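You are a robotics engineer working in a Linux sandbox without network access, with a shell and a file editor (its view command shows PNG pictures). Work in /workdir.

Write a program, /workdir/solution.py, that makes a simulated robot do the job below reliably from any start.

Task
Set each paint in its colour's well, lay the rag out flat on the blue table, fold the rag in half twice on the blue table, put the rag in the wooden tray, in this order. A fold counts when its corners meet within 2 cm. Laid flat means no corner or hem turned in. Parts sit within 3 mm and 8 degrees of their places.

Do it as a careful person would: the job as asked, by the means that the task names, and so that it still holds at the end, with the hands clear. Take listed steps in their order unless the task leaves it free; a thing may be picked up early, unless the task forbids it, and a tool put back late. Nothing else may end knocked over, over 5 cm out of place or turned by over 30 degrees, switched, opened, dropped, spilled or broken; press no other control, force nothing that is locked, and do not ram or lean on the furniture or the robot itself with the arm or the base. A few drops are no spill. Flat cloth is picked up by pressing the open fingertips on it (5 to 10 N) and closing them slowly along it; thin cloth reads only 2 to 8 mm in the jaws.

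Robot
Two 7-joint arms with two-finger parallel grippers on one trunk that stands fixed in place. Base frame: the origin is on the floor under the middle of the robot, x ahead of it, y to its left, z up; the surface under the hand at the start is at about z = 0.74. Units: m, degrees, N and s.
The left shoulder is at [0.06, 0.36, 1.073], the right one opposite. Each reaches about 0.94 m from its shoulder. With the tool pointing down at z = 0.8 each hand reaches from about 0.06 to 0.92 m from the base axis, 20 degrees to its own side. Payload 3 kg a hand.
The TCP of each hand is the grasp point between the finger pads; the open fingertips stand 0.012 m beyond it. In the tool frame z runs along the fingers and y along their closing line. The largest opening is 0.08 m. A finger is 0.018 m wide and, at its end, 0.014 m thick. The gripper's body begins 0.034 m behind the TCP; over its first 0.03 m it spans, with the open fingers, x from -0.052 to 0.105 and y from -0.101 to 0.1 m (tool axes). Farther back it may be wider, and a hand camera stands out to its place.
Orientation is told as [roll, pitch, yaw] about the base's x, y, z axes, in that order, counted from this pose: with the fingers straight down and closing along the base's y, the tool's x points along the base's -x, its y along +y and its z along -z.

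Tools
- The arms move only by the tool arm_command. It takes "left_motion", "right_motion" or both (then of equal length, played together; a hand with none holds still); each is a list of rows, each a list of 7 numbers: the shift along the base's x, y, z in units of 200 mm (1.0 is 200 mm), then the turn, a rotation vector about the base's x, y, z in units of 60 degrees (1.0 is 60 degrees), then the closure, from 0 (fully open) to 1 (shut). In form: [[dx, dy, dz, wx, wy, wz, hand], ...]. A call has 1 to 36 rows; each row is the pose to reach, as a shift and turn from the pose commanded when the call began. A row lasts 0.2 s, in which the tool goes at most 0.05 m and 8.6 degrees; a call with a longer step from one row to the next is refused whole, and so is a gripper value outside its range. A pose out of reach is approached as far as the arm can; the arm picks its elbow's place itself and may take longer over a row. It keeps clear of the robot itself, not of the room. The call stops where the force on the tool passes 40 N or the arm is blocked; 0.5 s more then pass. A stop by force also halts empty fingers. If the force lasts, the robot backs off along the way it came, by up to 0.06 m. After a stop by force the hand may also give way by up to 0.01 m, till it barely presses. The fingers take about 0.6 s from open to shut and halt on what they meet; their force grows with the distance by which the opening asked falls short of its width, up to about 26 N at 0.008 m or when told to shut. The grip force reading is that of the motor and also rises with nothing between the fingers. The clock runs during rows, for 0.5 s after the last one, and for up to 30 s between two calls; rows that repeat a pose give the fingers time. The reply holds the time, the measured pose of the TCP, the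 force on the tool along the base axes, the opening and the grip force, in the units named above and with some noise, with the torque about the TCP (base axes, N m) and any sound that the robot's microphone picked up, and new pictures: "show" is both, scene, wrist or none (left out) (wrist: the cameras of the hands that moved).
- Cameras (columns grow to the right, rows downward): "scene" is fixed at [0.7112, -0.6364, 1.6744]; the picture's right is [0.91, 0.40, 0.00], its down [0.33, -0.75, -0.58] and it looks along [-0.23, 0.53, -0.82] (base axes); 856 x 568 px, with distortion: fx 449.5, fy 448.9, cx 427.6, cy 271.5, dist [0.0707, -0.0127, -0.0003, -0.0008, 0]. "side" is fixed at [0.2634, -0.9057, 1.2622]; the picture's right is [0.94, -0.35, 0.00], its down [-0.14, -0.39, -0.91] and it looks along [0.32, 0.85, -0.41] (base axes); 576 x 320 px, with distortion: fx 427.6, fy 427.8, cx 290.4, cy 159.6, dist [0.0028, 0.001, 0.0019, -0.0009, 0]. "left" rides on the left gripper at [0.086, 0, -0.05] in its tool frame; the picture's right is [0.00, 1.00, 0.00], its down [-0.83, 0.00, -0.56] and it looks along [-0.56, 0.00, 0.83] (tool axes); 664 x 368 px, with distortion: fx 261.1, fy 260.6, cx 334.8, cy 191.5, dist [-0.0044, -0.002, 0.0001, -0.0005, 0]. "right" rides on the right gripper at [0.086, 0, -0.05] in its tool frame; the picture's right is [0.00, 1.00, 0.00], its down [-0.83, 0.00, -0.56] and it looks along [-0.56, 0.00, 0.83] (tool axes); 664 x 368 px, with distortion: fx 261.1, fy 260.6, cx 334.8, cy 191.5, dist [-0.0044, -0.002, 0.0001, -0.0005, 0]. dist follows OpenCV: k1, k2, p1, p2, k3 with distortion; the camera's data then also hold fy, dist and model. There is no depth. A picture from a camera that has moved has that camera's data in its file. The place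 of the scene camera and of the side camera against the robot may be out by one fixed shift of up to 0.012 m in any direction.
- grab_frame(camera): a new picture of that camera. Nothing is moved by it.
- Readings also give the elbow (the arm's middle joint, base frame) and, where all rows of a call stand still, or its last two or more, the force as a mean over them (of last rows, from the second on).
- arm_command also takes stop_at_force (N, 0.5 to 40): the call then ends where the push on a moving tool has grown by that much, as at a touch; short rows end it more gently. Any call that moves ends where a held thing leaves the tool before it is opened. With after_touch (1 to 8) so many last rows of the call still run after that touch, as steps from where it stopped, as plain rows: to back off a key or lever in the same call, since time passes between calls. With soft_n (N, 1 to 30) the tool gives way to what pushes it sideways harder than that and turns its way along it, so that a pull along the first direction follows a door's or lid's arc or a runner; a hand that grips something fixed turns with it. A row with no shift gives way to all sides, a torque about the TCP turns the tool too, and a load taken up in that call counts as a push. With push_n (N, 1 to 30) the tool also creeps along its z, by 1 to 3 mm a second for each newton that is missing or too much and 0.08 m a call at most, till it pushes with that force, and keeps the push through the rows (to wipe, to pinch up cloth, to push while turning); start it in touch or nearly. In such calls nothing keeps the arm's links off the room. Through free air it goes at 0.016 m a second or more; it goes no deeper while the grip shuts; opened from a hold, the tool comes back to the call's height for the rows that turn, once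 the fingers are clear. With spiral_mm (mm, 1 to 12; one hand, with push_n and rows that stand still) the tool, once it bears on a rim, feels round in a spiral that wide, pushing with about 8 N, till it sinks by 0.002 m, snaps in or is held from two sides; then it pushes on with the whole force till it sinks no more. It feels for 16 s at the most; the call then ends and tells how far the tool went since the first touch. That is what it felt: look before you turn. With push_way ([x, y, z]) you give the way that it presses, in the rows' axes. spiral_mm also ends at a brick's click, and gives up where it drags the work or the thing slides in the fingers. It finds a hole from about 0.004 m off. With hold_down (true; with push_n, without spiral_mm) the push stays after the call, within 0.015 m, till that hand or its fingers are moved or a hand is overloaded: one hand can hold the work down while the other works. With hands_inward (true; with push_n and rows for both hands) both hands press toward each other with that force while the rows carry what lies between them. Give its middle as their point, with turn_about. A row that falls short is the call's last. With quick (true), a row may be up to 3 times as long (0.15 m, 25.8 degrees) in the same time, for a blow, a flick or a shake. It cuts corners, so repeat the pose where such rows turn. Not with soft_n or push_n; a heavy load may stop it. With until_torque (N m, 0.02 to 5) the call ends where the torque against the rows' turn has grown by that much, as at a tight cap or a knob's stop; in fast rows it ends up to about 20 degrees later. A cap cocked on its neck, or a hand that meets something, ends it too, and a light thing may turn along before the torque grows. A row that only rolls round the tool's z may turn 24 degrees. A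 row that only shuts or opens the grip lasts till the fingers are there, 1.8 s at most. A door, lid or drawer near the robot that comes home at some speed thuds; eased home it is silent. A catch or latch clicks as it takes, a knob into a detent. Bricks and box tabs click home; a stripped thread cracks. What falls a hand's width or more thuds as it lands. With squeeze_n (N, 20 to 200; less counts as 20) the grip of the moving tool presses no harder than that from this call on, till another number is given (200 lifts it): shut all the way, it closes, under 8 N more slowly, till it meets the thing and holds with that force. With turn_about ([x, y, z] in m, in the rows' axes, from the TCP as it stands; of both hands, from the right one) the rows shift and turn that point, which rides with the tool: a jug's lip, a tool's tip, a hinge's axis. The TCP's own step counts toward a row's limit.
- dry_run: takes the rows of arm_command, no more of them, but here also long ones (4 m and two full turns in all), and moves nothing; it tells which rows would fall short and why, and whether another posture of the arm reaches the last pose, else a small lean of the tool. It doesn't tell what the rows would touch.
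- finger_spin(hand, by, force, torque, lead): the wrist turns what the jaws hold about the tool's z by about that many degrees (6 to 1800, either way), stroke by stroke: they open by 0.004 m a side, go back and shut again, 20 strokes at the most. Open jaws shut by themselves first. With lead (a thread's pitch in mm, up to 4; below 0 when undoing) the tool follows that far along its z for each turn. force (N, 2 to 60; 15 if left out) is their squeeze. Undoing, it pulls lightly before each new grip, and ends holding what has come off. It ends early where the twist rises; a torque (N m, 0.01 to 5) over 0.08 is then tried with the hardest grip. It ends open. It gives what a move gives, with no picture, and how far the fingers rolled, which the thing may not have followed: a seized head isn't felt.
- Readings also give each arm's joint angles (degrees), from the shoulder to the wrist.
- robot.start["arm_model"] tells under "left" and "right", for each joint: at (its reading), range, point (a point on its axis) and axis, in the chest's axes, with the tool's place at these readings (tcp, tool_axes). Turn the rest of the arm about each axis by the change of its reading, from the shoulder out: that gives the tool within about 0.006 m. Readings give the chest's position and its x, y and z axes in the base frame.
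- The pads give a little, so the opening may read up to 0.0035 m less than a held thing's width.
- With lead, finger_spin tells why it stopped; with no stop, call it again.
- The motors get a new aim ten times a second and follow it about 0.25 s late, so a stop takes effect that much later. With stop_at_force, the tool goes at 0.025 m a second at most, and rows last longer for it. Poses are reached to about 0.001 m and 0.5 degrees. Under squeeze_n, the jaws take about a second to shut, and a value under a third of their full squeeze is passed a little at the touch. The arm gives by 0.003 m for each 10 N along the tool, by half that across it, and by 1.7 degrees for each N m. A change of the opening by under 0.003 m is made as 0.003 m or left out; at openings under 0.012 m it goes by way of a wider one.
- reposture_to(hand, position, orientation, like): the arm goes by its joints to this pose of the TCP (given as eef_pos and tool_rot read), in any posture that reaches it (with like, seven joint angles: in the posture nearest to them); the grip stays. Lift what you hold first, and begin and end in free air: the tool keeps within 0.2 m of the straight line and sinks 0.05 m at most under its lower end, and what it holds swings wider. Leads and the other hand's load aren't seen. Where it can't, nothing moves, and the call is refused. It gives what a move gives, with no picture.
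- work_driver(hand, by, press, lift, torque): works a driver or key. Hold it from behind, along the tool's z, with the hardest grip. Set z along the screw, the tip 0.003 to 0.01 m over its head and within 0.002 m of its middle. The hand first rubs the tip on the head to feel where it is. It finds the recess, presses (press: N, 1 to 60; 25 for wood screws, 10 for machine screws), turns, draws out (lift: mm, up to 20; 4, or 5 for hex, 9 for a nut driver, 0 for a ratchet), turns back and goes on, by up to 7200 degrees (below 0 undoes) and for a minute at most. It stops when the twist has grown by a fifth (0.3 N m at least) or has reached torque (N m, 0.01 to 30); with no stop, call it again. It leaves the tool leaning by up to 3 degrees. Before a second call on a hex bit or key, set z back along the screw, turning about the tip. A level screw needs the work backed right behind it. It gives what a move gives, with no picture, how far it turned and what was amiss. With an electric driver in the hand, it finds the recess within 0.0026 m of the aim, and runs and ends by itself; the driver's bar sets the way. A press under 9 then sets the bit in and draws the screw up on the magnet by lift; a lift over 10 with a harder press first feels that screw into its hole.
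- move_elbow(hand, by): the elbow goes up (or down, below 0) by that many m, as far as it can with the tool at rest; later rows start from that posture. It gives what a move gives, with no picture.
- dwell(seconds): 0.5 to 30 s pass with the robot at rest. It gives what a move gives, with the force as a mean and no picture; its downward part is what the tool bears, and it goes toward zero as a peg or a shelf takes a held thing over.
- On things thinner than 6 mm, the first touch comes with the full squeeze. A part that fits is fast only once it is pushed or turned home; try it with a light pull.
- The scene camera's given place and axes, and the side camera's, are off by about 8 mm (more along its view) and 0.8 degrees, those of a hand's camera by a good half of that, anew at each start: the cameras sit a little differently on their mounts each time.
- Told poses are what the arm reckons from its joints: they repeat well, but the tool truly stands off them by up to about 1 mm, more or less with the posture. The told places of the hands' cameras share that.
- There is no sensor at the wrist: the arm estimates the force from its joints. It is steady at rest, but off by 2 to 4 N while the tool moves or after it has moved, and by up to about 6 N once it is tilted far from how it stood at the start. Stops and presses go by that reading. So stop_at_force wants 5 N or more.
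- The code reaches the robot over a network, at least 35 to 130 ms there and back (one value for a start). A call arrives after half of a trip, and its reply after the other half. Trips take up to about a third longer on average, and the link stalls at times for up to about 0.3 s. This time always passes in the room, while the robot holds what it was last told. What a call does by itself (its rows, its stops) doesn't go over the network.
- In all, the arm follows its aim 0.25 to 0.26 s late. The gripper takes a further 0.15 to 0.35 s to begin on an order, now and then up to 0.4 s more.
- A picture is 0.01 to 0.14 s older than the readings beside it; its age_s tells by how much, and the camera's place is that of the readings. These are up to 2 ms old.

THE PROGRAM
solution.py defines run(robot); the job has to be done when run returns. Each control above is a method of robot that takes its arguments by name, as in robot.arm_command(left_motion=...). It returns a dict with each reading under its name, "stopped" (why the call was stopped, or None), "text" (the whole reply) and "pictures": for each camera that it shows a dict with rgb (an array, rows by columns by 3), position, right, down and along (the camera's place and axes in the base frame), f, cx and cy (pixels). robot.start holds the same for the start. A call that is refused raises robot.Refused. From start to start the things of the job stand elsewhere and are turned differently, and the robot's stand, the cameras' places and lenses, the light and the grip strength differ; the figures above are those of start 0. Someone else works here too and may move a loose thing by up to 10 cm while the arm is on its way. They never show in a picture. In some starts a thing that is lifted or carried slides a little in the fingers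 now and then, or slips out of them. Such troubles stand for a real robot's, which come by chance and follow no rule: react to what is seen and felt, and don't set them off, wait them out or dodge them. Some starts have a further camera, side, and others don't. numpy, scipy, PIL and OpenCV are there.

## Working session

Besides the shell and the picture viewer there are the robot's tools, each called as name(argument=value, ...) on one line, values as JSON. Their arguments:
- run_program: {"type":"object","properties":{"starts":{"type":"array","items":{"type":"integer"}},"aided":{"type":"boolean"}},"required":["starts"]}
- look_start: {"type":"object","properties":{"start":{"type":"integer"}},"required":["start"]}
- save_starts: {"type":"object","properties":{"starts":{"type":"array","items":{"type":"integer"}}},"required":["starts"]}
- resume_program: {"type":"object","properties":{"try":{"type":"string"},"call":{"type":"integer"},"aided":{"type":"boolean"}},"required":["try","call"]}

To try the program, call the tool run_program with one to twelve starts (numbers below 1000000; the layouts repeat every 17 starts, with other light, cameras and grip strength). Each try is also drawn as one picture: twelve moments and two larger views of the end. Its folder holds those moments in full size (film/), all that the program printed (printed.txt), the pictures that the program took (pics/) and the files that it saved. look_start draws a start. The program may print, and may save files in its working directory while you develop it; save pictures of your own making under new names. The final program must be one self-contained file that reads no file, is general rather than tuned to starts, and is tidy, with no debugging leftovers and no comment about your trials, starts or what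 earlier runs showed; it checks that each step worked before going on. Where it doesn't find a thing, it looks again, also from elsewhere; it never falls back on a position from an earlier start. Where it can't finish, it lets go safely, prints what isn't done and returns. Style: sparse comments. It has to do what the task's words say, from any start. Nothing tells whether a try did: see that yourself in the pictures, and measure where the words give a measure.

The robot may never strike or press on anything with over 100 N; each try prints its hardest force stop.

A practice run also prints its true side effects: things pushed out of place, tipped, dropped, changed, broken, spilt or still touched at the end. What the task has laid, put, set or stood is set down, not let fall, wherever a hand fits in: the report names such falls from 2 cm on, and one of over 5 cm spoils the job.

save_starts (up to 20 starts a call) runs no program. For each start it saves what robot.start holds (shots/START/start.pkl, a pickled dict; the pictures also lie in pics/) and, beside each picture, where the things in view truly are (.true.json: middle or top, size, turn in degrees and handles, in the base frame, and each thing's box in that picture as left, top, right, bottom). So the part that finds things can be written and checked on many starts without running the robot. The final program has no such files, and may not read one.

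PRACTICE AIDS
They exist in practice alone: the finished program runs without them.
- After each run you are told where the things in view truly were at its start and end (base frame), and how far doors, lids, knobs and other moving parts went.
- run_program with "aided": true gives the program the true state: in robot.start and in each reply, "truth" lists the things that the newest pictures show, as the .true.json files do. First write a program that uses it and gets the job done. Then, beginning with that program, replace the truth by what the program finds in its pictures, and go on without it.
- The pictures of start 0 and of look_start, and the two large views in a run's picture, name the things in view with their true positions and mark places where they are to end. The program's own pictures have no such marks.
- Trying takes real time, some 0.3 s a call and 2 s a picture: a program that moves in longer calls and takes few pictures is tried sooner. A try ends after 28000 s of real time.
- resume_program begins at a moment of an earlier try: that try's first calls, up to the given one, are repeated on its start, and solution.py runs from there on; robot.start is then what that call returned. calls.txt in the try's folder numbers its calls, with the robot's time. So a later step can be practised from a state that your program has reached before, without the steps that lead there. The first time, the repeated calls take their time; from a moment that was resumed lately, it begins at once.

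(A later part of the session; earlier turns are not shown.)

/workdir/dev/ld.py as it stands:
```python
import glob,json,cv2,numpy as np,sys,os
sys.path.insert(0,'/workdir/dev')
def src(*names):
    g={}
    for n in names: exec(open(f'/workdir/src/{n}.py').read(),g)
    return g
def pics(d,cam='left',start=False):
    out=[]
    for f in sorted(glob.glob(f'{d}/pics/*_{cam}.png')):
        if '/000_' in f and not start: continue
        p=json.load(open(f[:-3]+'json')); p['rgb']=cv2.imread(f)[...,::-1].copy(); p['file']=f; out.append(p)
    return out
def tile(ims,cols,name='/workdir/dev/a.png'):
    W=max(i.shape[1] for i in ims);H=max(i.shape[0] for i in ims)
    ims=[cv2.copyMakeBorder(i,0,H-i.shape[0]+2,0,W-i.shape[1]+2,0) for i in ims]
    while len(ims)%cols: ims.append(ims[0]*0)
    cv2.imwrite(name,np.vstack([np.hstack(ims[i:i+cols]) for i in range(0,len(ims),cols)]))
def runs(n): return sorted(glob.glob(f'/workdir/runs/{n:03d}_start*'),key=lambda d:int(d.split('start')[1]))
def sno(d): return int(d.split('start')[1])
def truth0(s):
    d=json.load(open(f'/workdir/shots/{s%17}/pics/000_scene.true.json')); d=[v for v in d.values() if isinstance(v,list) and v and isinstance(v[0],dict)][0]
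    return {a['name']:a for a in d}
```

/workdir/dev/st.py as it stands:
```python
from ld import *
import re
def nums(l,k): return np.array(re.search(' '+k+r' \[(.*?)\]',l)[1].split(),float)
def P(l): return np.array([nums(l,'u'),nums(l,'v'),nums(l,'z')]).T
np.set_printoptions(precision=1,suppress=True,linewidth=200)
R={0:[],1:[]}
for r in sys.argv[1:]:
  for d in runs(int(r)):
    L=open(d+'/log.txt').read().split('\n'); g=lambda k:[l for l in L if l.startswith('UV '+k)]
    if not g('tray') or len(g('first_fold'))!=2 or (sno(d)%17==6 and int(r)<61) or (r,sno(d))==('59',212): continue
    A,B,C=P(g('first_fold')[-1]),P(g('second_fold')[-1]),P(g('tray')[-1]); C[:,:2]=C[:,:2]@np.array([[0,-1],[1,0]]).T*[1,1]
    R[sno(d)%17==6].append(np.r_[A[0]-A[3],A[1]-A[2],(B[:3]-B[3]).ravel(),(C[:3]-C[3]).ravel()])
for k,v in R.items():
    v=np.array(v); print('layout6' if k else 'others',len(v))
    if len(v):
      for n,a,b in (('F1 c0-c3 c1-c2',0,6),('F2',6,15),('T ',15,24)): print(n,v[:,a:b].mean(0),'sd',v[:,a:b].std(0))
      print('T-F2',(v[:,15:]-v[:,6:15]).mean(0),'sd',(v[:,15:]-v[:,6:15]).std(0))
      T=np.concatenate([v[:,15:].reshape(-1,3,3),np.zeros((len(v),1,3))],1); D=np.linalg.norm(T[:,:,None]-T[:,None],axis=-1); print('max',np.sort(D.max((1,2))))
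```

run_program(starts=[40,74,91,212,221,222,223,224,225,226,228,229], aided=true)

```text
start 40: the program ran to its end; ended at 420 s after 238 calls; force stops 0; side effects: paint cloth on the floor; picture: runs/063_start40/film.png
truly, at the start (base frame, m): enamel palette middle [0.499, 0.372, 0.745], turned 59.0 degrees; paint pan middle [0.314, 0.455, 0.751], turned -86.0 degrees; paint pan middle [0.32, 0.362, 0.751], turned -81.0 degrees; paint pan middle [0.307, 0.548, 0.751], turned -91.0 degrees; paint pan middle [0.31, 0.501, 0.751], turned -81.0 degrees; paint pan middle [0.317, 0.409, 0.751], turned -91.0 degrees; rag middle [0.467, 0.144, 0.75], its own corners [[0.325, 0.244, 0.741], [0.329, 0.07, 0.744], [0.614, 0.023, 0.741], [0.604, 0.236, 0.741]], 59% lying open; blue table top [0.595, 0.14, 0.74], turned 90.0 degrees; cloth tray top [0.512, -0.154, 0.745], turned -74.0 degrees; wooden tray middle [0.512, -0.154, 0.755], turned -74.0 degrees; grey paint tray middle [0.314, 0.455, 0.745], turned -86.0 degrees
truly, at the end (base frame, m): enamel palette middle [0.499, 0.372, 0.745], turned 59.0 degrees; paint pan middle [0.314, 0.455, 0.751], turned -86.0 degrees; paint pan middle [0.32, 0.362, 0.751], turned -81.0 degrees; paint pan middle [0.307, 0.548, 0.751], turned -91.0 degrees; paint pan middle [0.31, 0.501, 0.751], turned -81.0 degrees; paint pan middle [0.317, 0.409, 0.751], turned -91.0 degrees; rag middle [0.252, -0.387, 0.013], its own corners [[0.314, -0.481, 0.001], [0.229, -0.485, 0.004], [0.217, -0.507, 0.001], [0.341, -0.435, 0.003]], 30% lying open; blue table top [0.595, 0.14, 0.74], turned 90.0 degrees; cloth tray top [0.512, -0.156, 0.745], turned -74.0 degrees; grey paint tray middle [0.314, 0.455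, 0.745], turned -86.0 degrees; wooden tray middle [0.512, -0.156, 0.755], turned -74.0 degrees
Stopped: the rag wasn't found
Not done: lay the rag flat, fold the rag twice, put the rag in the wooden tray

start 74: the program ran to its end; ended at 415 s after 234 calls; force stops 0; side effects: none; picture: runs/063_start74/film.png
truly, at the start (base frame, m): enamel palette middle [0.499, 0.372, 0.745], turned 59.0 degrees; paint pan middle [0.314, 0.455, 0.751], turned -86.0 degrees; paint pan middle [0.321, 0.362, 0.751], turned -81.0 degrees; paint pan middle [0.307, 0.547, 0.751], turned -91.0 degrees; paint pan middle [0.31, 0.501, 0.751], turned -81.0 degrees; paint pan middle [0.317, 0.408, 0.751], turned -91.0 degrees; rag middle [0.467, 0.144, 0.75], its own corners [[0.326, 0.244, 0.741], [0.329, 0.07, 0.744], [0.614, 0.023, 0.741], [0.604, 0.235, 0.741]], 59% lying open; blue table top [0.595, 0.14, 0.74], turned 90.0 degrees; cloth tray top [0.512, -0.154, 0.745], turned -74.0 degrees; wooden tray middle [0.512, -0.154, 0.755], turned -74.0 degrees; grey paint tray middle [0.314, 0.455, 0.745], turned -86.0 degrees
truly, at the end (base frame, m): enamel palette middle [0.499, 0.372, 0.745], turned 59.0 degrees; paint pan middle [0.314, 0.455, 0.751], turned -86.0 degrees; paint pan middle [0.321, 0.362, 0.751], turned -81.0 degrees; paint pan middle [0.307, 0.547, 0.751], turned -91.0 degrees; paint pan middle [0.31, 0.501, 0.751], turned -81.0 degrees; paint pan middle [0.317, 0.408, 0.751], turned -91.0 degrees; rag middle [0.508, -0.165, 0.75], its own corners [[0.445, -0.252, 0.75], [0.457, -0.267, 0.751], [0.456, -0.262, 0.756], [0.451, -0.249, 0.746]], 28% lying open; blue table top [0.595, 0.14, 0.74], turned 90.0 degrees; cloth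 tray top [0.509, -0.157, 0.745], turned -74.0 degrees; grey paint tray middle [0.314, 0.455, 0.745], turned -86.0 degrees; wooden tray middle [0.509, -0.157, 0.755], turned -74.0 degrees
Done

start 91: the program ran to its end; ended at 415 s after 235 calls; force stops 0; side effects: none; picture: runs/063_start91/film.png
truly, at the start (base frame, m): enamel palette middle [0.499, 0.372, 0.745], turned 59.0 degrees; paint pan middle [0.314, 0.455, 0.751], turned -86.0 degrees; paint pan middle [0.32, 0.362, 0.751], turned -81.0 degrees; paint pan middle [0.307, 0.548, 0.751], turned -91.0 degrees; paint pan middle [0.31, 0.501, 0.751], turned -81.0 degrees; paint pan middle [0.317, 0.409, 0.751], turned -91.0 degrees; rag middle [0.467, 0.144, 0.75], its own corners [[0.325, 0.244, 0.741], [0.329, 0.07, 0.744], [0.614, 0.023, 0.741], [0.604, 0.236, 0.741]], 59% lying open; blue table top [0.595, 0.14, 0.74], turned 90.0 degrees; cloth tray top [0.512, -0.154, 0.745], turned -74.0 degrees; wooden tray middle [0.512, -0.154, 0.755], turned -74.0 degrees; grey paint tray middle [0.314, 0.455, 0.745], turned -86.0 degrees
truly, at the end (base frame, m): enamel palette middle [0.499, 0.372, 0.745], turned 59.0 degrees; paint pan middle [0.314, 0.455, 0.751], turned -86.0 degrees; paint pan middle [0.32, 0.362, 0.751], turned -81.0 degrees; paint pan middle [0.307, 0.548, 0.751], turned -91.0 degrees; paint pan middle [0.31, 0.501, 0.751], turned -81.0 degrees; paint pan middle [0.317, 0.409, 0.751], turned -91.0 degrees; rag middle [0.508, -0.157, 0.75], its own corners [[0.446, -0.253, 0.752], [0.457, -0.258, 0.751], [0.456, -0.246, 0.757], [0.455, -0.245, 0.746]], 27% lying open; blue table top [0.595, 0.14, 0.74], turned 90.0 degrees; cloth tray top [0.51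, -0.156, 0.745], turned -74.0 degrees; grey paint tray middle [0.314, 0.455, 0.745], turned -86.0 degrees; wooden tray middle [0.51, -0.156, 0.755], turned -74.0 degrees
Done

start 212: the program ran to its end; ended at 534 s after 300 calls; force stops 0; side effects: none; picture: runs/063_start212/film.png
truly, at the start (base frame, m): enamel palette middle [0.585, 0.395, 0.745], turned -96.0 degrees; paint pan middle [0.461, 0.417, 0.751], turned -96.0 degrees; paint pan middle [0.45, 0.324, 0.751], turned -91.0 degrees; paint pan middle [0.471, 0.509, 0.751], turned -101.0 degrees; paint pan middle [0.466, 0.463, 0.751], turned -91.0 degrees; paint pan middle [0.456, 0.37, 0.751], turned -101.0 degrees; rag middle [0.567, 0.145, 0.752], its own corners [[0.426, 0.244, 0.741], [0.43, 0.07, 0.744], [0.705, 0.035, 0.769], [0.703, 0.236, 0.741]], 55% lying open; blue table top [0.695, 0.14, 0.74], turned 90.0 degrees; cloth tray top [0.582, -0.078, 0.745], turned -81.0 degrees; grey paint tray middle [0.461, 0.417, 0.745], turned -96.0 degrees; wooden tray middle [0.582, -0.078, 0.755], turned -81.0 degrees
truly, at the end (base frame, m): enamel palette middle [0.585, 0.394, 0.745], turned -96.0 degrees; paint pan middle [0.604, 0.479, 0.752], turned -96.0 degrees; paint pan middle [0.6, 0.436, 0.752], turned -97.0 degrees; paint pan middle [0.594, 0.394, 0.752], turned -96.0 degrees; paint pan middle [0.59, 0.35, 0.752], turned -97.0 degrees; paint pan middle [0.585, 0.308, 0.752], turned -96.0 degrees; rag middle [0.579, -0.081, 0.751], its own corners [[0.516, -0.168, 0.75], [0.519, -0.172, 0.752], [0.517, -0.166, 0.759], [0.517, -0.167, 0.746]], 27% lying open; blue table top [0.695, 0.14, 0.74], turned 90.0 degrees; cloth tray top [0.582, -0.075,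 0.745], turned -80.0 degrees; grey paint tray middle [0.461, 0.417, 0.745], turned -96.0 degrees; wooden tray middle [0.582, -0.075, 0.755], turned -80.0 degrees
Done

start 221: the program ran to its end; ended at 650 s after 364 calls; force stops 1, the hardest at 40 N; side effects: none; picture: runs/063_start221/film.png
truly, at the start (base frame, m): enamel palette middle [0.623, 0.586, 0.745], turned 150.0 degrees; paint pan middle [0.438, 0.526, 0.751], turned -86.0 degrees; paint pan middle [0.444, 0.433, 0.751], turned -81.0 degrees; paint pan middle [0.431, 0.619, 0.751], turned -91.0 degrees; paint pan middle [0.434, 0.572, 0.751], turned -81.0 degrees; paint pan middle [0.441, 0.48, 0.751], turned -91.0 degrees; rag middle [0.567, 0.194, 0.751], its own corners [[0.426, 0.294, 0.741], [0.43, 0.12, 0.744], [0.711, 0.072, 0.741], [0.704, 0.285, 0.741]], 58% lying open; blue table top [0.695, 0.19, 0.74], turned 90.0 degrees; cloth tray top [0.554, -0.078, 0.745], turned -62.0 degrees; wooden tray middle [0.554, -0.078, 0.755], turned -62.0 degrees; grey paint tray middle [0.438, 0.526, 0.745], turned -86.0 degrees
truly, at the end (base frame, m): enamel palette middle [0.623, 0.586, 0.745], turned 150.0 degrees; paint pan middle [0.693, 0.535, 0.752], turned -29.0 degrees; paint pan middle [0.656, 0.556, 0.752], turned -29.0 degrees; paint pan middle [0.619, 0.577, 0.752], turned -30.0 degrees; paint pan middle [0.581, 0.598, 0.752], turned -30.0 degrees; paint pan middle [0.543, 0.619, 0.752], turned -30.0 degrees; rag middle [0.452, 0.083, 0.753], its own corners [[0.495, 0.049, 0.741], [0.327, 0.13, 0.713], [0.43, -0.004, 0.741], [0.62, 0.108, 0.741]], 33% lying open; blue table top [0.695, 0.19, 0.74], turned 90.0 degrees; cloth tray top [0.55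, -0.077, 0.745], turned -62.0 degrees; grey paint tray middle [0.438, 0.526, 0.745], turned -86.0 degrees; wooden tray middle [0.55, -0.077, 0.755], turned -62.0 degrees
Stopped: the fingertips met something above the table
Not done: lay the rag flat, fold the rag twice, put the rag in the wooden tray

start 222: the program ran to its end; ended at 567 s after 309 calls; force stops 0; side effects: none; picture: runs/063_start222/film.png
truly, at the start (base frame, m): enamel palette middle [0.578, 0.441, 0.745], turned -78.0 degrees; paint pan middle [0.404, 0.49, 0.751], turned -69.0 degrees; paint pan middle [0.437, 0.404, 0.751], turned -64.0 degrees; paint pan middle [0.371, 0.577, 0.751], turned -74.0 degrees; paint pan middle [0.387, 0.534, 0.751], turned -64.0 degrees; paint pan middle [0.421, 0.447, 0.751], turned -74.0 degrees; rag middle [0.517, 0.194, 0.751], its own corners [[0.376, 0.294, 0.741], [0.38, 0.12, 0.744], [0.659, 0.072, 0.741], [0.654, 0.285, 0.741]], 57% lying open; blue table top [0.645, 0.19, 0.74], turned 90.0 degrees; cloth tray top [0.501, -0.035, 0.745], turned -96.0 degrees; wooden tray middle [0.501, -0.035, 0.755], turned -96.0 degrees; grey paint tray middle [0.404, 0.49, 0.745], turned -69.0 degrees
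truly, at the end (base frame, m): enamel palette middle [0.579, 0.441, 0.745], turned -78.0 degrees; paint pan middle [0.57, 0.528, 0.752], turned -78.0 degrees; paint pan middle [0.58, 0.486, 0.752], turned -78.0 degrees; paint pan middle [0.589, 0.444, 0.752], turned -78.0 degrees; paint pan middle [0.597, 0.401, 0.752], turned -78.0 degrees; paint pan middle [0.607, 0.36, 0.752], turned -78.0 degrees; rag middle [0.497, -0.041, 0.75], its own corners [[0.407, -0.108, 0.751], [0.415, -0.11, 0.752], [0.414, -0.104, 0.759], [0.41, -0.104, 0.746]], 27% lying open; blue table top [0.645, 0.19, 0.74], turned 90.0 degrees; cloth tray top [0.503, -0.036, 0.745], turned -97.0 degrees; grey paint tray middle [0.404, 0.49, 0.745], turned -69.0 degrees
Done

start 223: the program ran to its end; ended at 558 s after 315 calls; force stops 0; side effects: none; picture: runs/063_start223/film.png
truly, at the start (base frame, m): enamel palette middle [0.778, 0.439, 0.745], turned 165.0 degrees; paint pan middle [0.573, 0.366, 0.751], turned -85.0 degrees; paint pan middle [0.582, 0.273, 0.751], turned -80.0 degrees; paint pan middle [0.564, 0.458, 0.751], turned -90.0 degrees; paint pan middle [0.569, 0.412, 0.751], turned -80.0 degrees; paint pan middle [0.577, 0.32, 0.751], turned -90.0 degrees; rag middle [0.717, 0.095, 0.752], its own corners [[0.575, 0.195, 0.741], [0.58, 0.019, 0.744], [0.859, -0.027, 0.741], [0.854, 0.186, 0.741]], 57% lying open; blue table top [0.845, 0.09, 0.74], turned 90.0 degrees; cloth tray top [0.777, -0.135, 0.745], turned -116.0 degrees; grey paint tray middle [0.573, 0.366, 0.745], turned -85.0 degrees; wooden tray middle [0.777, -0.135, 0.755], turned -116.0 degrees
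truly, at the end (base frame, m): enamel palette middle [0.779, 0.442, 0.745], turned 165.0 degrees; paint pan middle [0.859, 0.41, 0.752], turned -14.0 degrees; paint pan middle [0.818, 0.421, 0.752], turned -15.0 degrees; paint pan middle [0.776, 0.432, 0.752], turned -15.0 degrees; paint pan middle [0.734, 0.443, 0.752], turned -15.0 degrees; paint pan middle [0.694, 0.454, 0.752], turned -15.0 degrees; rag middle [0.769, -0.134, 0.751], its own corners [[0.665, -0.17, 0.747], [0.664, -0.172, 0.75], [0.664, -0.167, 0.756], [0.674, -0.169, 0.746]], 28% lying open; blue table top [0.845, 0.09, 0.74], turned 90.0 degrees; cloth tray top [0.773, -0.132, 0.745], turned -116.0 degrees; grey paint tray middle [0.573, 0.366, 0.745], turned -85.0 degrees
Done

start 224: the program ran to its end; ended at 596 s after 310 calls; force stops 0; side effects: none; picture: runs/063_start224/film.png
truly, at the start (base frame, m): enamel palette middle [0.725, 0.496, 0.745], turned 147.0 degrees; paint pan middle [0.518, 0.484, 0.751], turned -90.0 degrees; paint pan middle [0.518, 0.391, 0.751], turned -85.0 degrees; paint pan middle [0.518, 0.577, 0.751], turned -95.0 degrees; paint pan middle [0.518, 0.531, 0.751], turned -85.0 degrees; paint pan middle [0.518, 0.438, 0.751], turned -95.0 degrees; rag middle [0.667, 0.194, 0.75], its own corners [[0.525, 0.294, 0.741], [0.529, 0.12, 0.744], [0.814, 0.073, 0.741], [0.804, 0.286, 0.741]], 59% lying open; blue table top [0.795, 0.19, 0.74], turned 90.0 degrees; cloth tray top [0.716, -0.063, 0.745], turned -87.0 degrees; wooden tray middle [0.716, -0.063, 0.755], turned -87.0 degrees; grey paint tray middle [0.518, 0.484, 0.745], turned -90.0 degrees
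truly, at the end (base frame, m): enamel palette middle [0.725, 0.498, 0.745], turned 148.0 degrees; paint pan middle [0.792, 0.444, 0.752], turned -32.0 degrees; paint pan middle [0.756, 0.467, 0.752], turned -32.0 degrees; paint pan middle [0.72, 0.49, 0.752], turned -32.0 degrees; paint pan middle [0.683, 0.512, 0.752], turned -33.0 degrees; paint pan middle [0.647, 0.535, 0.752], turned -33.0 degrees; rag middle [0.705, -0.078, 0.751], its own corners [[0.637, -0.164, 0.749], [0.642, -0.165, 0.75], [0.639, -0.158, 0.758], [0.64, -0.162, 0.746]], 26% lying open; blue table top [0.795, 0.19, 0.74], turned 90.0 degrees; cloth tray top [0.714, -0.063, 0.745], turned -87.0 degrees; grey paint tray middle [0.518, 0.484, 0.745], turned -90.0 degrees
Done

start 225: the program ran to its end; ended at 554 s after 307 calls; force stops 0; side effects: none; picture: runs/063_start225/film.png
truly, at the start (base frame, m): enamel palette middle [0.721, 0.623, 0.745], turned 96.0 degrees; paint pan middle [0.531, 0.595, 0.751], turned -88.0 degrees; paint pan middle [0.535, 0.502, 0.751], turned -83.0 degrees; paint pan middle [0.527, 0.688, 0.751], turned -93.0 degrees; paint pan middle [0.529, 0.641, 0.751], turned -83.0 degrees; paint pan middle [0.533, 0.548, 0.751], turned -93.0 degrees; rag middle [0.667, 0.294, 0.75], its own corners [[0.526, 0.394, 0.741], [0.529, 0.22, 0.744], [0.814, 0.173, 0.741], [0.804, 0.385, 0.741]], 59% lying open; blue table top [0.795, 0.29, 0.74], turned 90.0 degrees; cloth tray top [0.633, 0.043, 0.745], turned -120.0 degrees; wooden tray middle [0.633, 0.043, 0.755], turned -120.0 degrees; grey paint tray middle [0.531, 0.595, 0.745], turned -88.0 degrees
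truly, at the end (base frame, m): enamel palette middle [0.721, 0.624, 0.745], turned 96.0 degrees; paint pan middle [0.721, 0.537, 0.752], turned -84.0 degrees; paint pan middle [0.715, 0.58, 0.752], turned -84.0 degrees; paint pan middle [0.712, 0.623, 0.752], turned -84.0 degrees; paint pan middle [0.707, 0.665, 0.752], turned -84.0 degrees; paint pan middle [0.703, 0.709, 0.752], turned -84.0 degrees; rag middle [0.624, 0.04, 0.75], its own corners [[0.518, 0.013, 0.749], [0.52, 0.011, 0.75], [0.52, 0.014, 0.757], [0.522, 0.014, 0.746]], 27% lying open; blue table top [0.795, 0.29, 0.74], turned 90.0 degrees; cloth tray top [0.632, 0.043, 0.745], turned -120.0 degrees; grey paint tray middle [0.531, 0.595, 0.745], turned -88.0 degrees
Done

start 226: the program ran to its end; ended at 591 s after 309 calls; force stops 0; side effects: none; picture: runs/063_start226/film.png
truly, at the start (base frame, m): enamel palette middle [0.686, 0.438, 0.745], turned 100.0 degrees; paint pan middle [0.531, 0.524, 0.751], turned -98.0 degrees; paint pan middle [0.519, 0.432, 0.751], turned -93.0 degrees; paint pan middle [0.544, 0.616, 0.751], turned -103.0 degrees; paint pan middle [0.537, 0.57, 0.751], turned -93.0 degrees; paint pan middle [0.525, 0.478, 0.751], turned -103.0 degrees; rag middle [0.667, 0.194, 0.75], its own corners [[0.526, 0.294, 0.741], [0.529, 0.12, 0.744], [0.814, 0.073, 0.741], [0.804, 0.285, 0.741]], 59% lying open; blue table top [0.795, 0.19, 0.74], turned 90.0 degrees; cloth tray top [0.665, -0.063, 0.745], turned -94.0 degrees; wooden tray middle [0.665, -0.063, 0.755], turned -94.0 degrees; grey paint tray middle [0.531, 0.524, 0.745], turned -98.0 degrees
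truly, at the end (base frame, m): enamel palette middle [0.685, 0.438, 0.745], turned 100.0 degrees; paint pan middle [0.691, 0.352, 0.752], turned -79.0 degrees; paint pan middle [0.683, 0.394, 0.752], turned -80.0 degrees; paint pan middle [0.675, 0.436, 0.752], turned -80.0 degrees; paint pan middle [0.668, 0.478, 0.752], turned -79.0 degrees; paint pan middle [0.66, 0.521, 0.752], turned -80.0 degrees; rag middle [0.65, -0.053, 0.75], its own corners [[0.566, -0.121, 0.75], [0.569, -0.133, 0.752], [0.57, -0.124, 0.757], [0.572, -0.118, 0.746]], 27% lying open; blue table top [0.795, 0.19, 0.74], turned 90.0 degrees; cloth tray top [0.656, -0.058, 0.745], turned -94.0 degrees; grey paint tray middle [0.531, 0.524, 0.745], turned -98.0 degrees
Done

start 228: the program ran to its end; ended at 518 s after 295 calls; force stops 0; side effects: none; picture: runs/063_start228/film.png
truly, at the start (base frame, m): enamel palette middle [0.63, 0.363, 0.745], turned -29.0 degrees; paint pan middle [0.429, 0.368, 0.751], turned -81.0 degrees; paint pan middle [0.444, 0.276, 0.751], turned -76.0 degrees; paint pan middle [0.414, 0.459, 0.751], turned -86.0 degrees; paint pan middle [0.421, 0.414, 0.751], turned -76.0 degrees; paint pan middle [0.437, 0.322, 0.751], turned -86.0 degrees; rag middle [0.567, 0.094, 0.751], its own corners [[0.426, 0.194, 0.741], [0.43, 0.02, 0.744], [0.714, -0.027, 0.741], [0.704, 0.186, 0.741]], 58% lying open; blue table top [0.695, 0.09, 0.74], turned 90.0 degrees; cloth tray top [0.587, -0.157, 0.745], turned -114.0 degrees; wooden tray middle [0.587, -0.157, 0.755], turned -114.0 degrees; grey paint tray middle [0.429, 0.368, 0.745], turned -81.0 degrees
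truly, at the end (base frame, m): enamel palette middle [0.629, 0.363, 0.745], turned -29.0 degrees; paint pan middle [0.559, 0.414, 0.752], turned -29.0 degrees; paint pan middle [0.597, 0.393, 0.752], turned -29.0 degrees; paint pan middle [0.634, 0.372, 0.752], turned -30.0 degrees; paint pan middle [0.672, 0.351, 0.752], turned -29.0 degrees; paint pan middle [0.709, 0.329, 0.752], turned -29.0 degrees; rag middle [0.586, -0.15, 0.751], its own corners [[0.488, -0.192, 0.752], [0.488, -0.191, 0.754], [0.486, -0.186, 0.759], [0.485, -0.185, 0.746]], 27% lying open; blue table top [0.695, 0.09, 0.74], turned 90.0 degrees; cloth tray top [0.588, -0.155, 0.745], turned -114.0 degrees; grey paint tray middle [0.429, 0.368, 0.745], turned -81.0 degrees; wooden tray middle [0.588, -0.155, 0.755], turned -114.0 degrees
Done

start 229: the program ran to its end; ended at 529 s after 298 calls; force stops 0; side effects: none; picture: runs/063_start229/film.png
truly, at the start (base frame, m): enamel palette middle [0.585, 0.395, 0.745], turned -96.0 degrees; paint pan middle [0.461, 0.417, 0.751], turned -96.0 degrees; paint pan middle [0.45, 0.324, 0.751], turned -91.0 degrees; paint pan middle [0.471, 0.509, 0.751], turned -101.0 degrees; paint pan middle [0.466, 0.463, 0.751], turned -91.0 degrees; paint pan middle [0.456, 0.37, 0.751], turned -101.0 degrees; rag middle [0.567, 0.145, 0.752], its own corners [[0.426, 0.244, 0.741], [0.43, 0.07, 0.744], [0.705, 0.035, 0.769], [0.703, 0.236, 0.741]], 55% lying open; blue table top [0.695, 0.14, 0.74], turned 90.0 degrees; cloth tray top [0.582, -0.078, 0.745], turned -81.0 degrees; wooden tray middle [0.582, -0.078, 0.755], turned -81.0 degrees; grey paint tray middle [0.461, 0.417, 0.745], turned -96.0 degrees
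truly, at the end (base frame, m): enamel palette middle [0.585, 0.395, 0.745], turned -97.0 degrees; paint pan middle [0.605, 0.479, 0.752], turned -97.0 degrees; paint pan middle [0.6, 0.436, 0.752], turned -97.0 degrees; paint pan middle [0.595, 0.394, 0.752], turned -97.0 degrees; paint pan middle [0.59, 0.351, 0.752], turned -96.0 degrees; paint pan middle [0.585, 0.309, 0.752], turned -96.0 degrees; rag middle [0.576, -0.084, 0.75], its own corners [[0.515, -0.172, 0.753], [0.517, -0.172, 0.754], [0.515, -0.167, 0.76], [0.509, -0.172, 0.746]], 27% lying open; blue table top [0.695, 0.14, 0.74], turned 90.0 degrees; cloth tray top [0.582, -0.075, 0.745], turned -82.0 degrees; grey paint tray middle [0.461, 0.417, 0.745], turned -96.0 degrees; wooden tray middle [0.582, -0.075, 0.755], turned -82.0 degrees
Done
```

```bash
cd /workdir/dev && python res.py 63 | cut -c1-400; grep -h "^N dent" ../runs/063*/log.txt | sort | uniq -c; python st.py 63
```

```text
40 e246 s19 F1 3,2,7 6,3,0 s18 | F2 2,-2,6 42,9,1 36,11,7 =42 {TEXT right row 15 (row 15: the arm would meet the robot's body; short by 0.002 m and 0.0 d} {TEXT right row 4 (row 4: joint 5, 6 at its end (1 is at the shoulder); short by 0.032 m an} {TEXT left row 15 (row 15: the arm would meet the other arm; short by 0.013 m and 1.0 degre} !! TROUBLE the rag wasn't found t419/866
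74 e246 s19 F1 6,-2,4 -2,-1,2 s18 | F2 -1,-5,5 20,2,5 15,0,9 =22 | T 5,-4,4 12,14,5 8,9,10 =19 t414/907
91 e244 s18 F1 8,0,7 5,0,4 s17 | F2 3,-7,5 16,0,6 8,2,11 =17 | T 9,-4,5 10,7,4 0,2,11 =13 t415/918
212 P5/5 e346 F1 0,1,8 1,-1,1 | F2 1,0,6 12,3,8 7,4,14 =16 | T 1,0,4 2,4,6 0,0,13 =13 t534/997
221 P5/5 e345 F1 -315,-9,-10 -318,-9,3 NO F1 -1,-1,7 -2,2,2 s30 {TEXT left row 3 (row 3: the arm would meet the other arm; short by 0.011 m and 3.0 degrees} {TEXT left row 1 (row 1: the arm would meet the other arm; short by 0.023 m and 0.0 degrees} {STOP stopped (left hand): 40 N } | F2 -1,1,7 -304,6,30 -303,3,29 =305 NO {STOP row 6 (left hand): the held thing left the tool; the commanded pose is
222 P5/5 e296 s34 F1 1,0,7 -2,0,2 s34 | F2 1,-2,5 8,5,7 3,3,12 =12 s30 | T 4,0,5 0,7,6 -2,2,13 =13 t567/1059
223 P5/5 e496 F1 2,2,1 0,1,2 | F2 2,-3,2 9,-3,4 6,-5,10 =12 | T 7,-2,2 10,0,4 8,-5,10 =14 t557/1050
224 P5/5 e446 F1 0,-1,7 -2,0,2 | F2 1,-1,5 8,-1,7 3,-3,12 =12 | T 2,0,3 1,4,4 -2,-2,12 =12 t595/1086
225 P5/5 e445 F1 0,-1,3 0,2,2 | F2 0,0,3 7,1,5 4,1,10 =10 | T 4,0,4 2,2,5 1,0,11 =11 t554/1033
226 P5/5 e446 F1 2,0,6 2,1,1 | F2 3,-3,5 18,2,7 10,2,11 =19 | T 6,-2,4 12,9,6 4,3,12 =16 t590/1106
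228 P5/5 e344 F1 -8,-3,15 -2,1,2 | F2 1,6,4 10,4,8 6,2,14 =15 | T 0,7,6 0,7,8 0,1,12 =12 t517/971
229 P5/5 e345 {STOP row 6 (left hand): the held thing left the tool; the commanded pose is now the measur} F1 -5,1,14 1,-2,2 | F2 3,4,8 7,3,12 3,3,14 =14 | T -2,4,7 -3,6,8 -6,2,14 =15 t528/1002
     12 N dent 1
      1 N dent 2
others 8
F1 c0-c3 c1-c2 [-1.  -0.1  7.6 -0.2  0.2  1.8] sd [3.4 1.5 4.5 1.5 1.2 0.4]
F2 [ 1.5  0.1  4.8  9.9  1.8  7.2  5.2  0.9 12.1] sd [1.  3.1 1.7 3.4 2.5 2.2 2.3 3.  1.6]
T  [ 2.9 -1.4  4.4  6.   1.2  5.9  0.4 -0.2 12.1] sd [1.4 4.4 1.5 3.7 4.5 1.5 2.9 4.3 1.2]
T-F2 [ 1.4 -1.5 -0.4 -3.9 -0.5 -1.4 -4.9 -1.1  0. ] sd [1.7 1.6 1.3 1.6 3.  1.4 1.5 2.8 1. ]
max [11.1 12.1 12.6 13.  13.3 14.3 15.5 16.3]
layout6 2
F1 c0-c3 c1-c2 [ 7.  -1.   5.5  1.5 -0.5  3. ] sd [1.  1.  1.5 3.5 0.5 1. ]
F2 [ 1.  -6.   5.  18.   1.   5.5 11.5  1.  10. ] sd [2.  1.  0.  2.  1.  0.5 3.5 1.  1. ]
T  [ 2.5 -8.5  4.5 16.  -0.5  4.5  7.5  1.  10.5] sd [1.5 1.5 0.5 3.  1.5 0.5 5.5 0.  0.5]
T-F2 [ 1.5 -2.5 -0.5 -2.  -1.5 -1.  -4.   0.   0.5] sd [0.5 0.5 0.5 1.  0.5 1.  2.  1.  0.5]
max [13.7 19.7]
```

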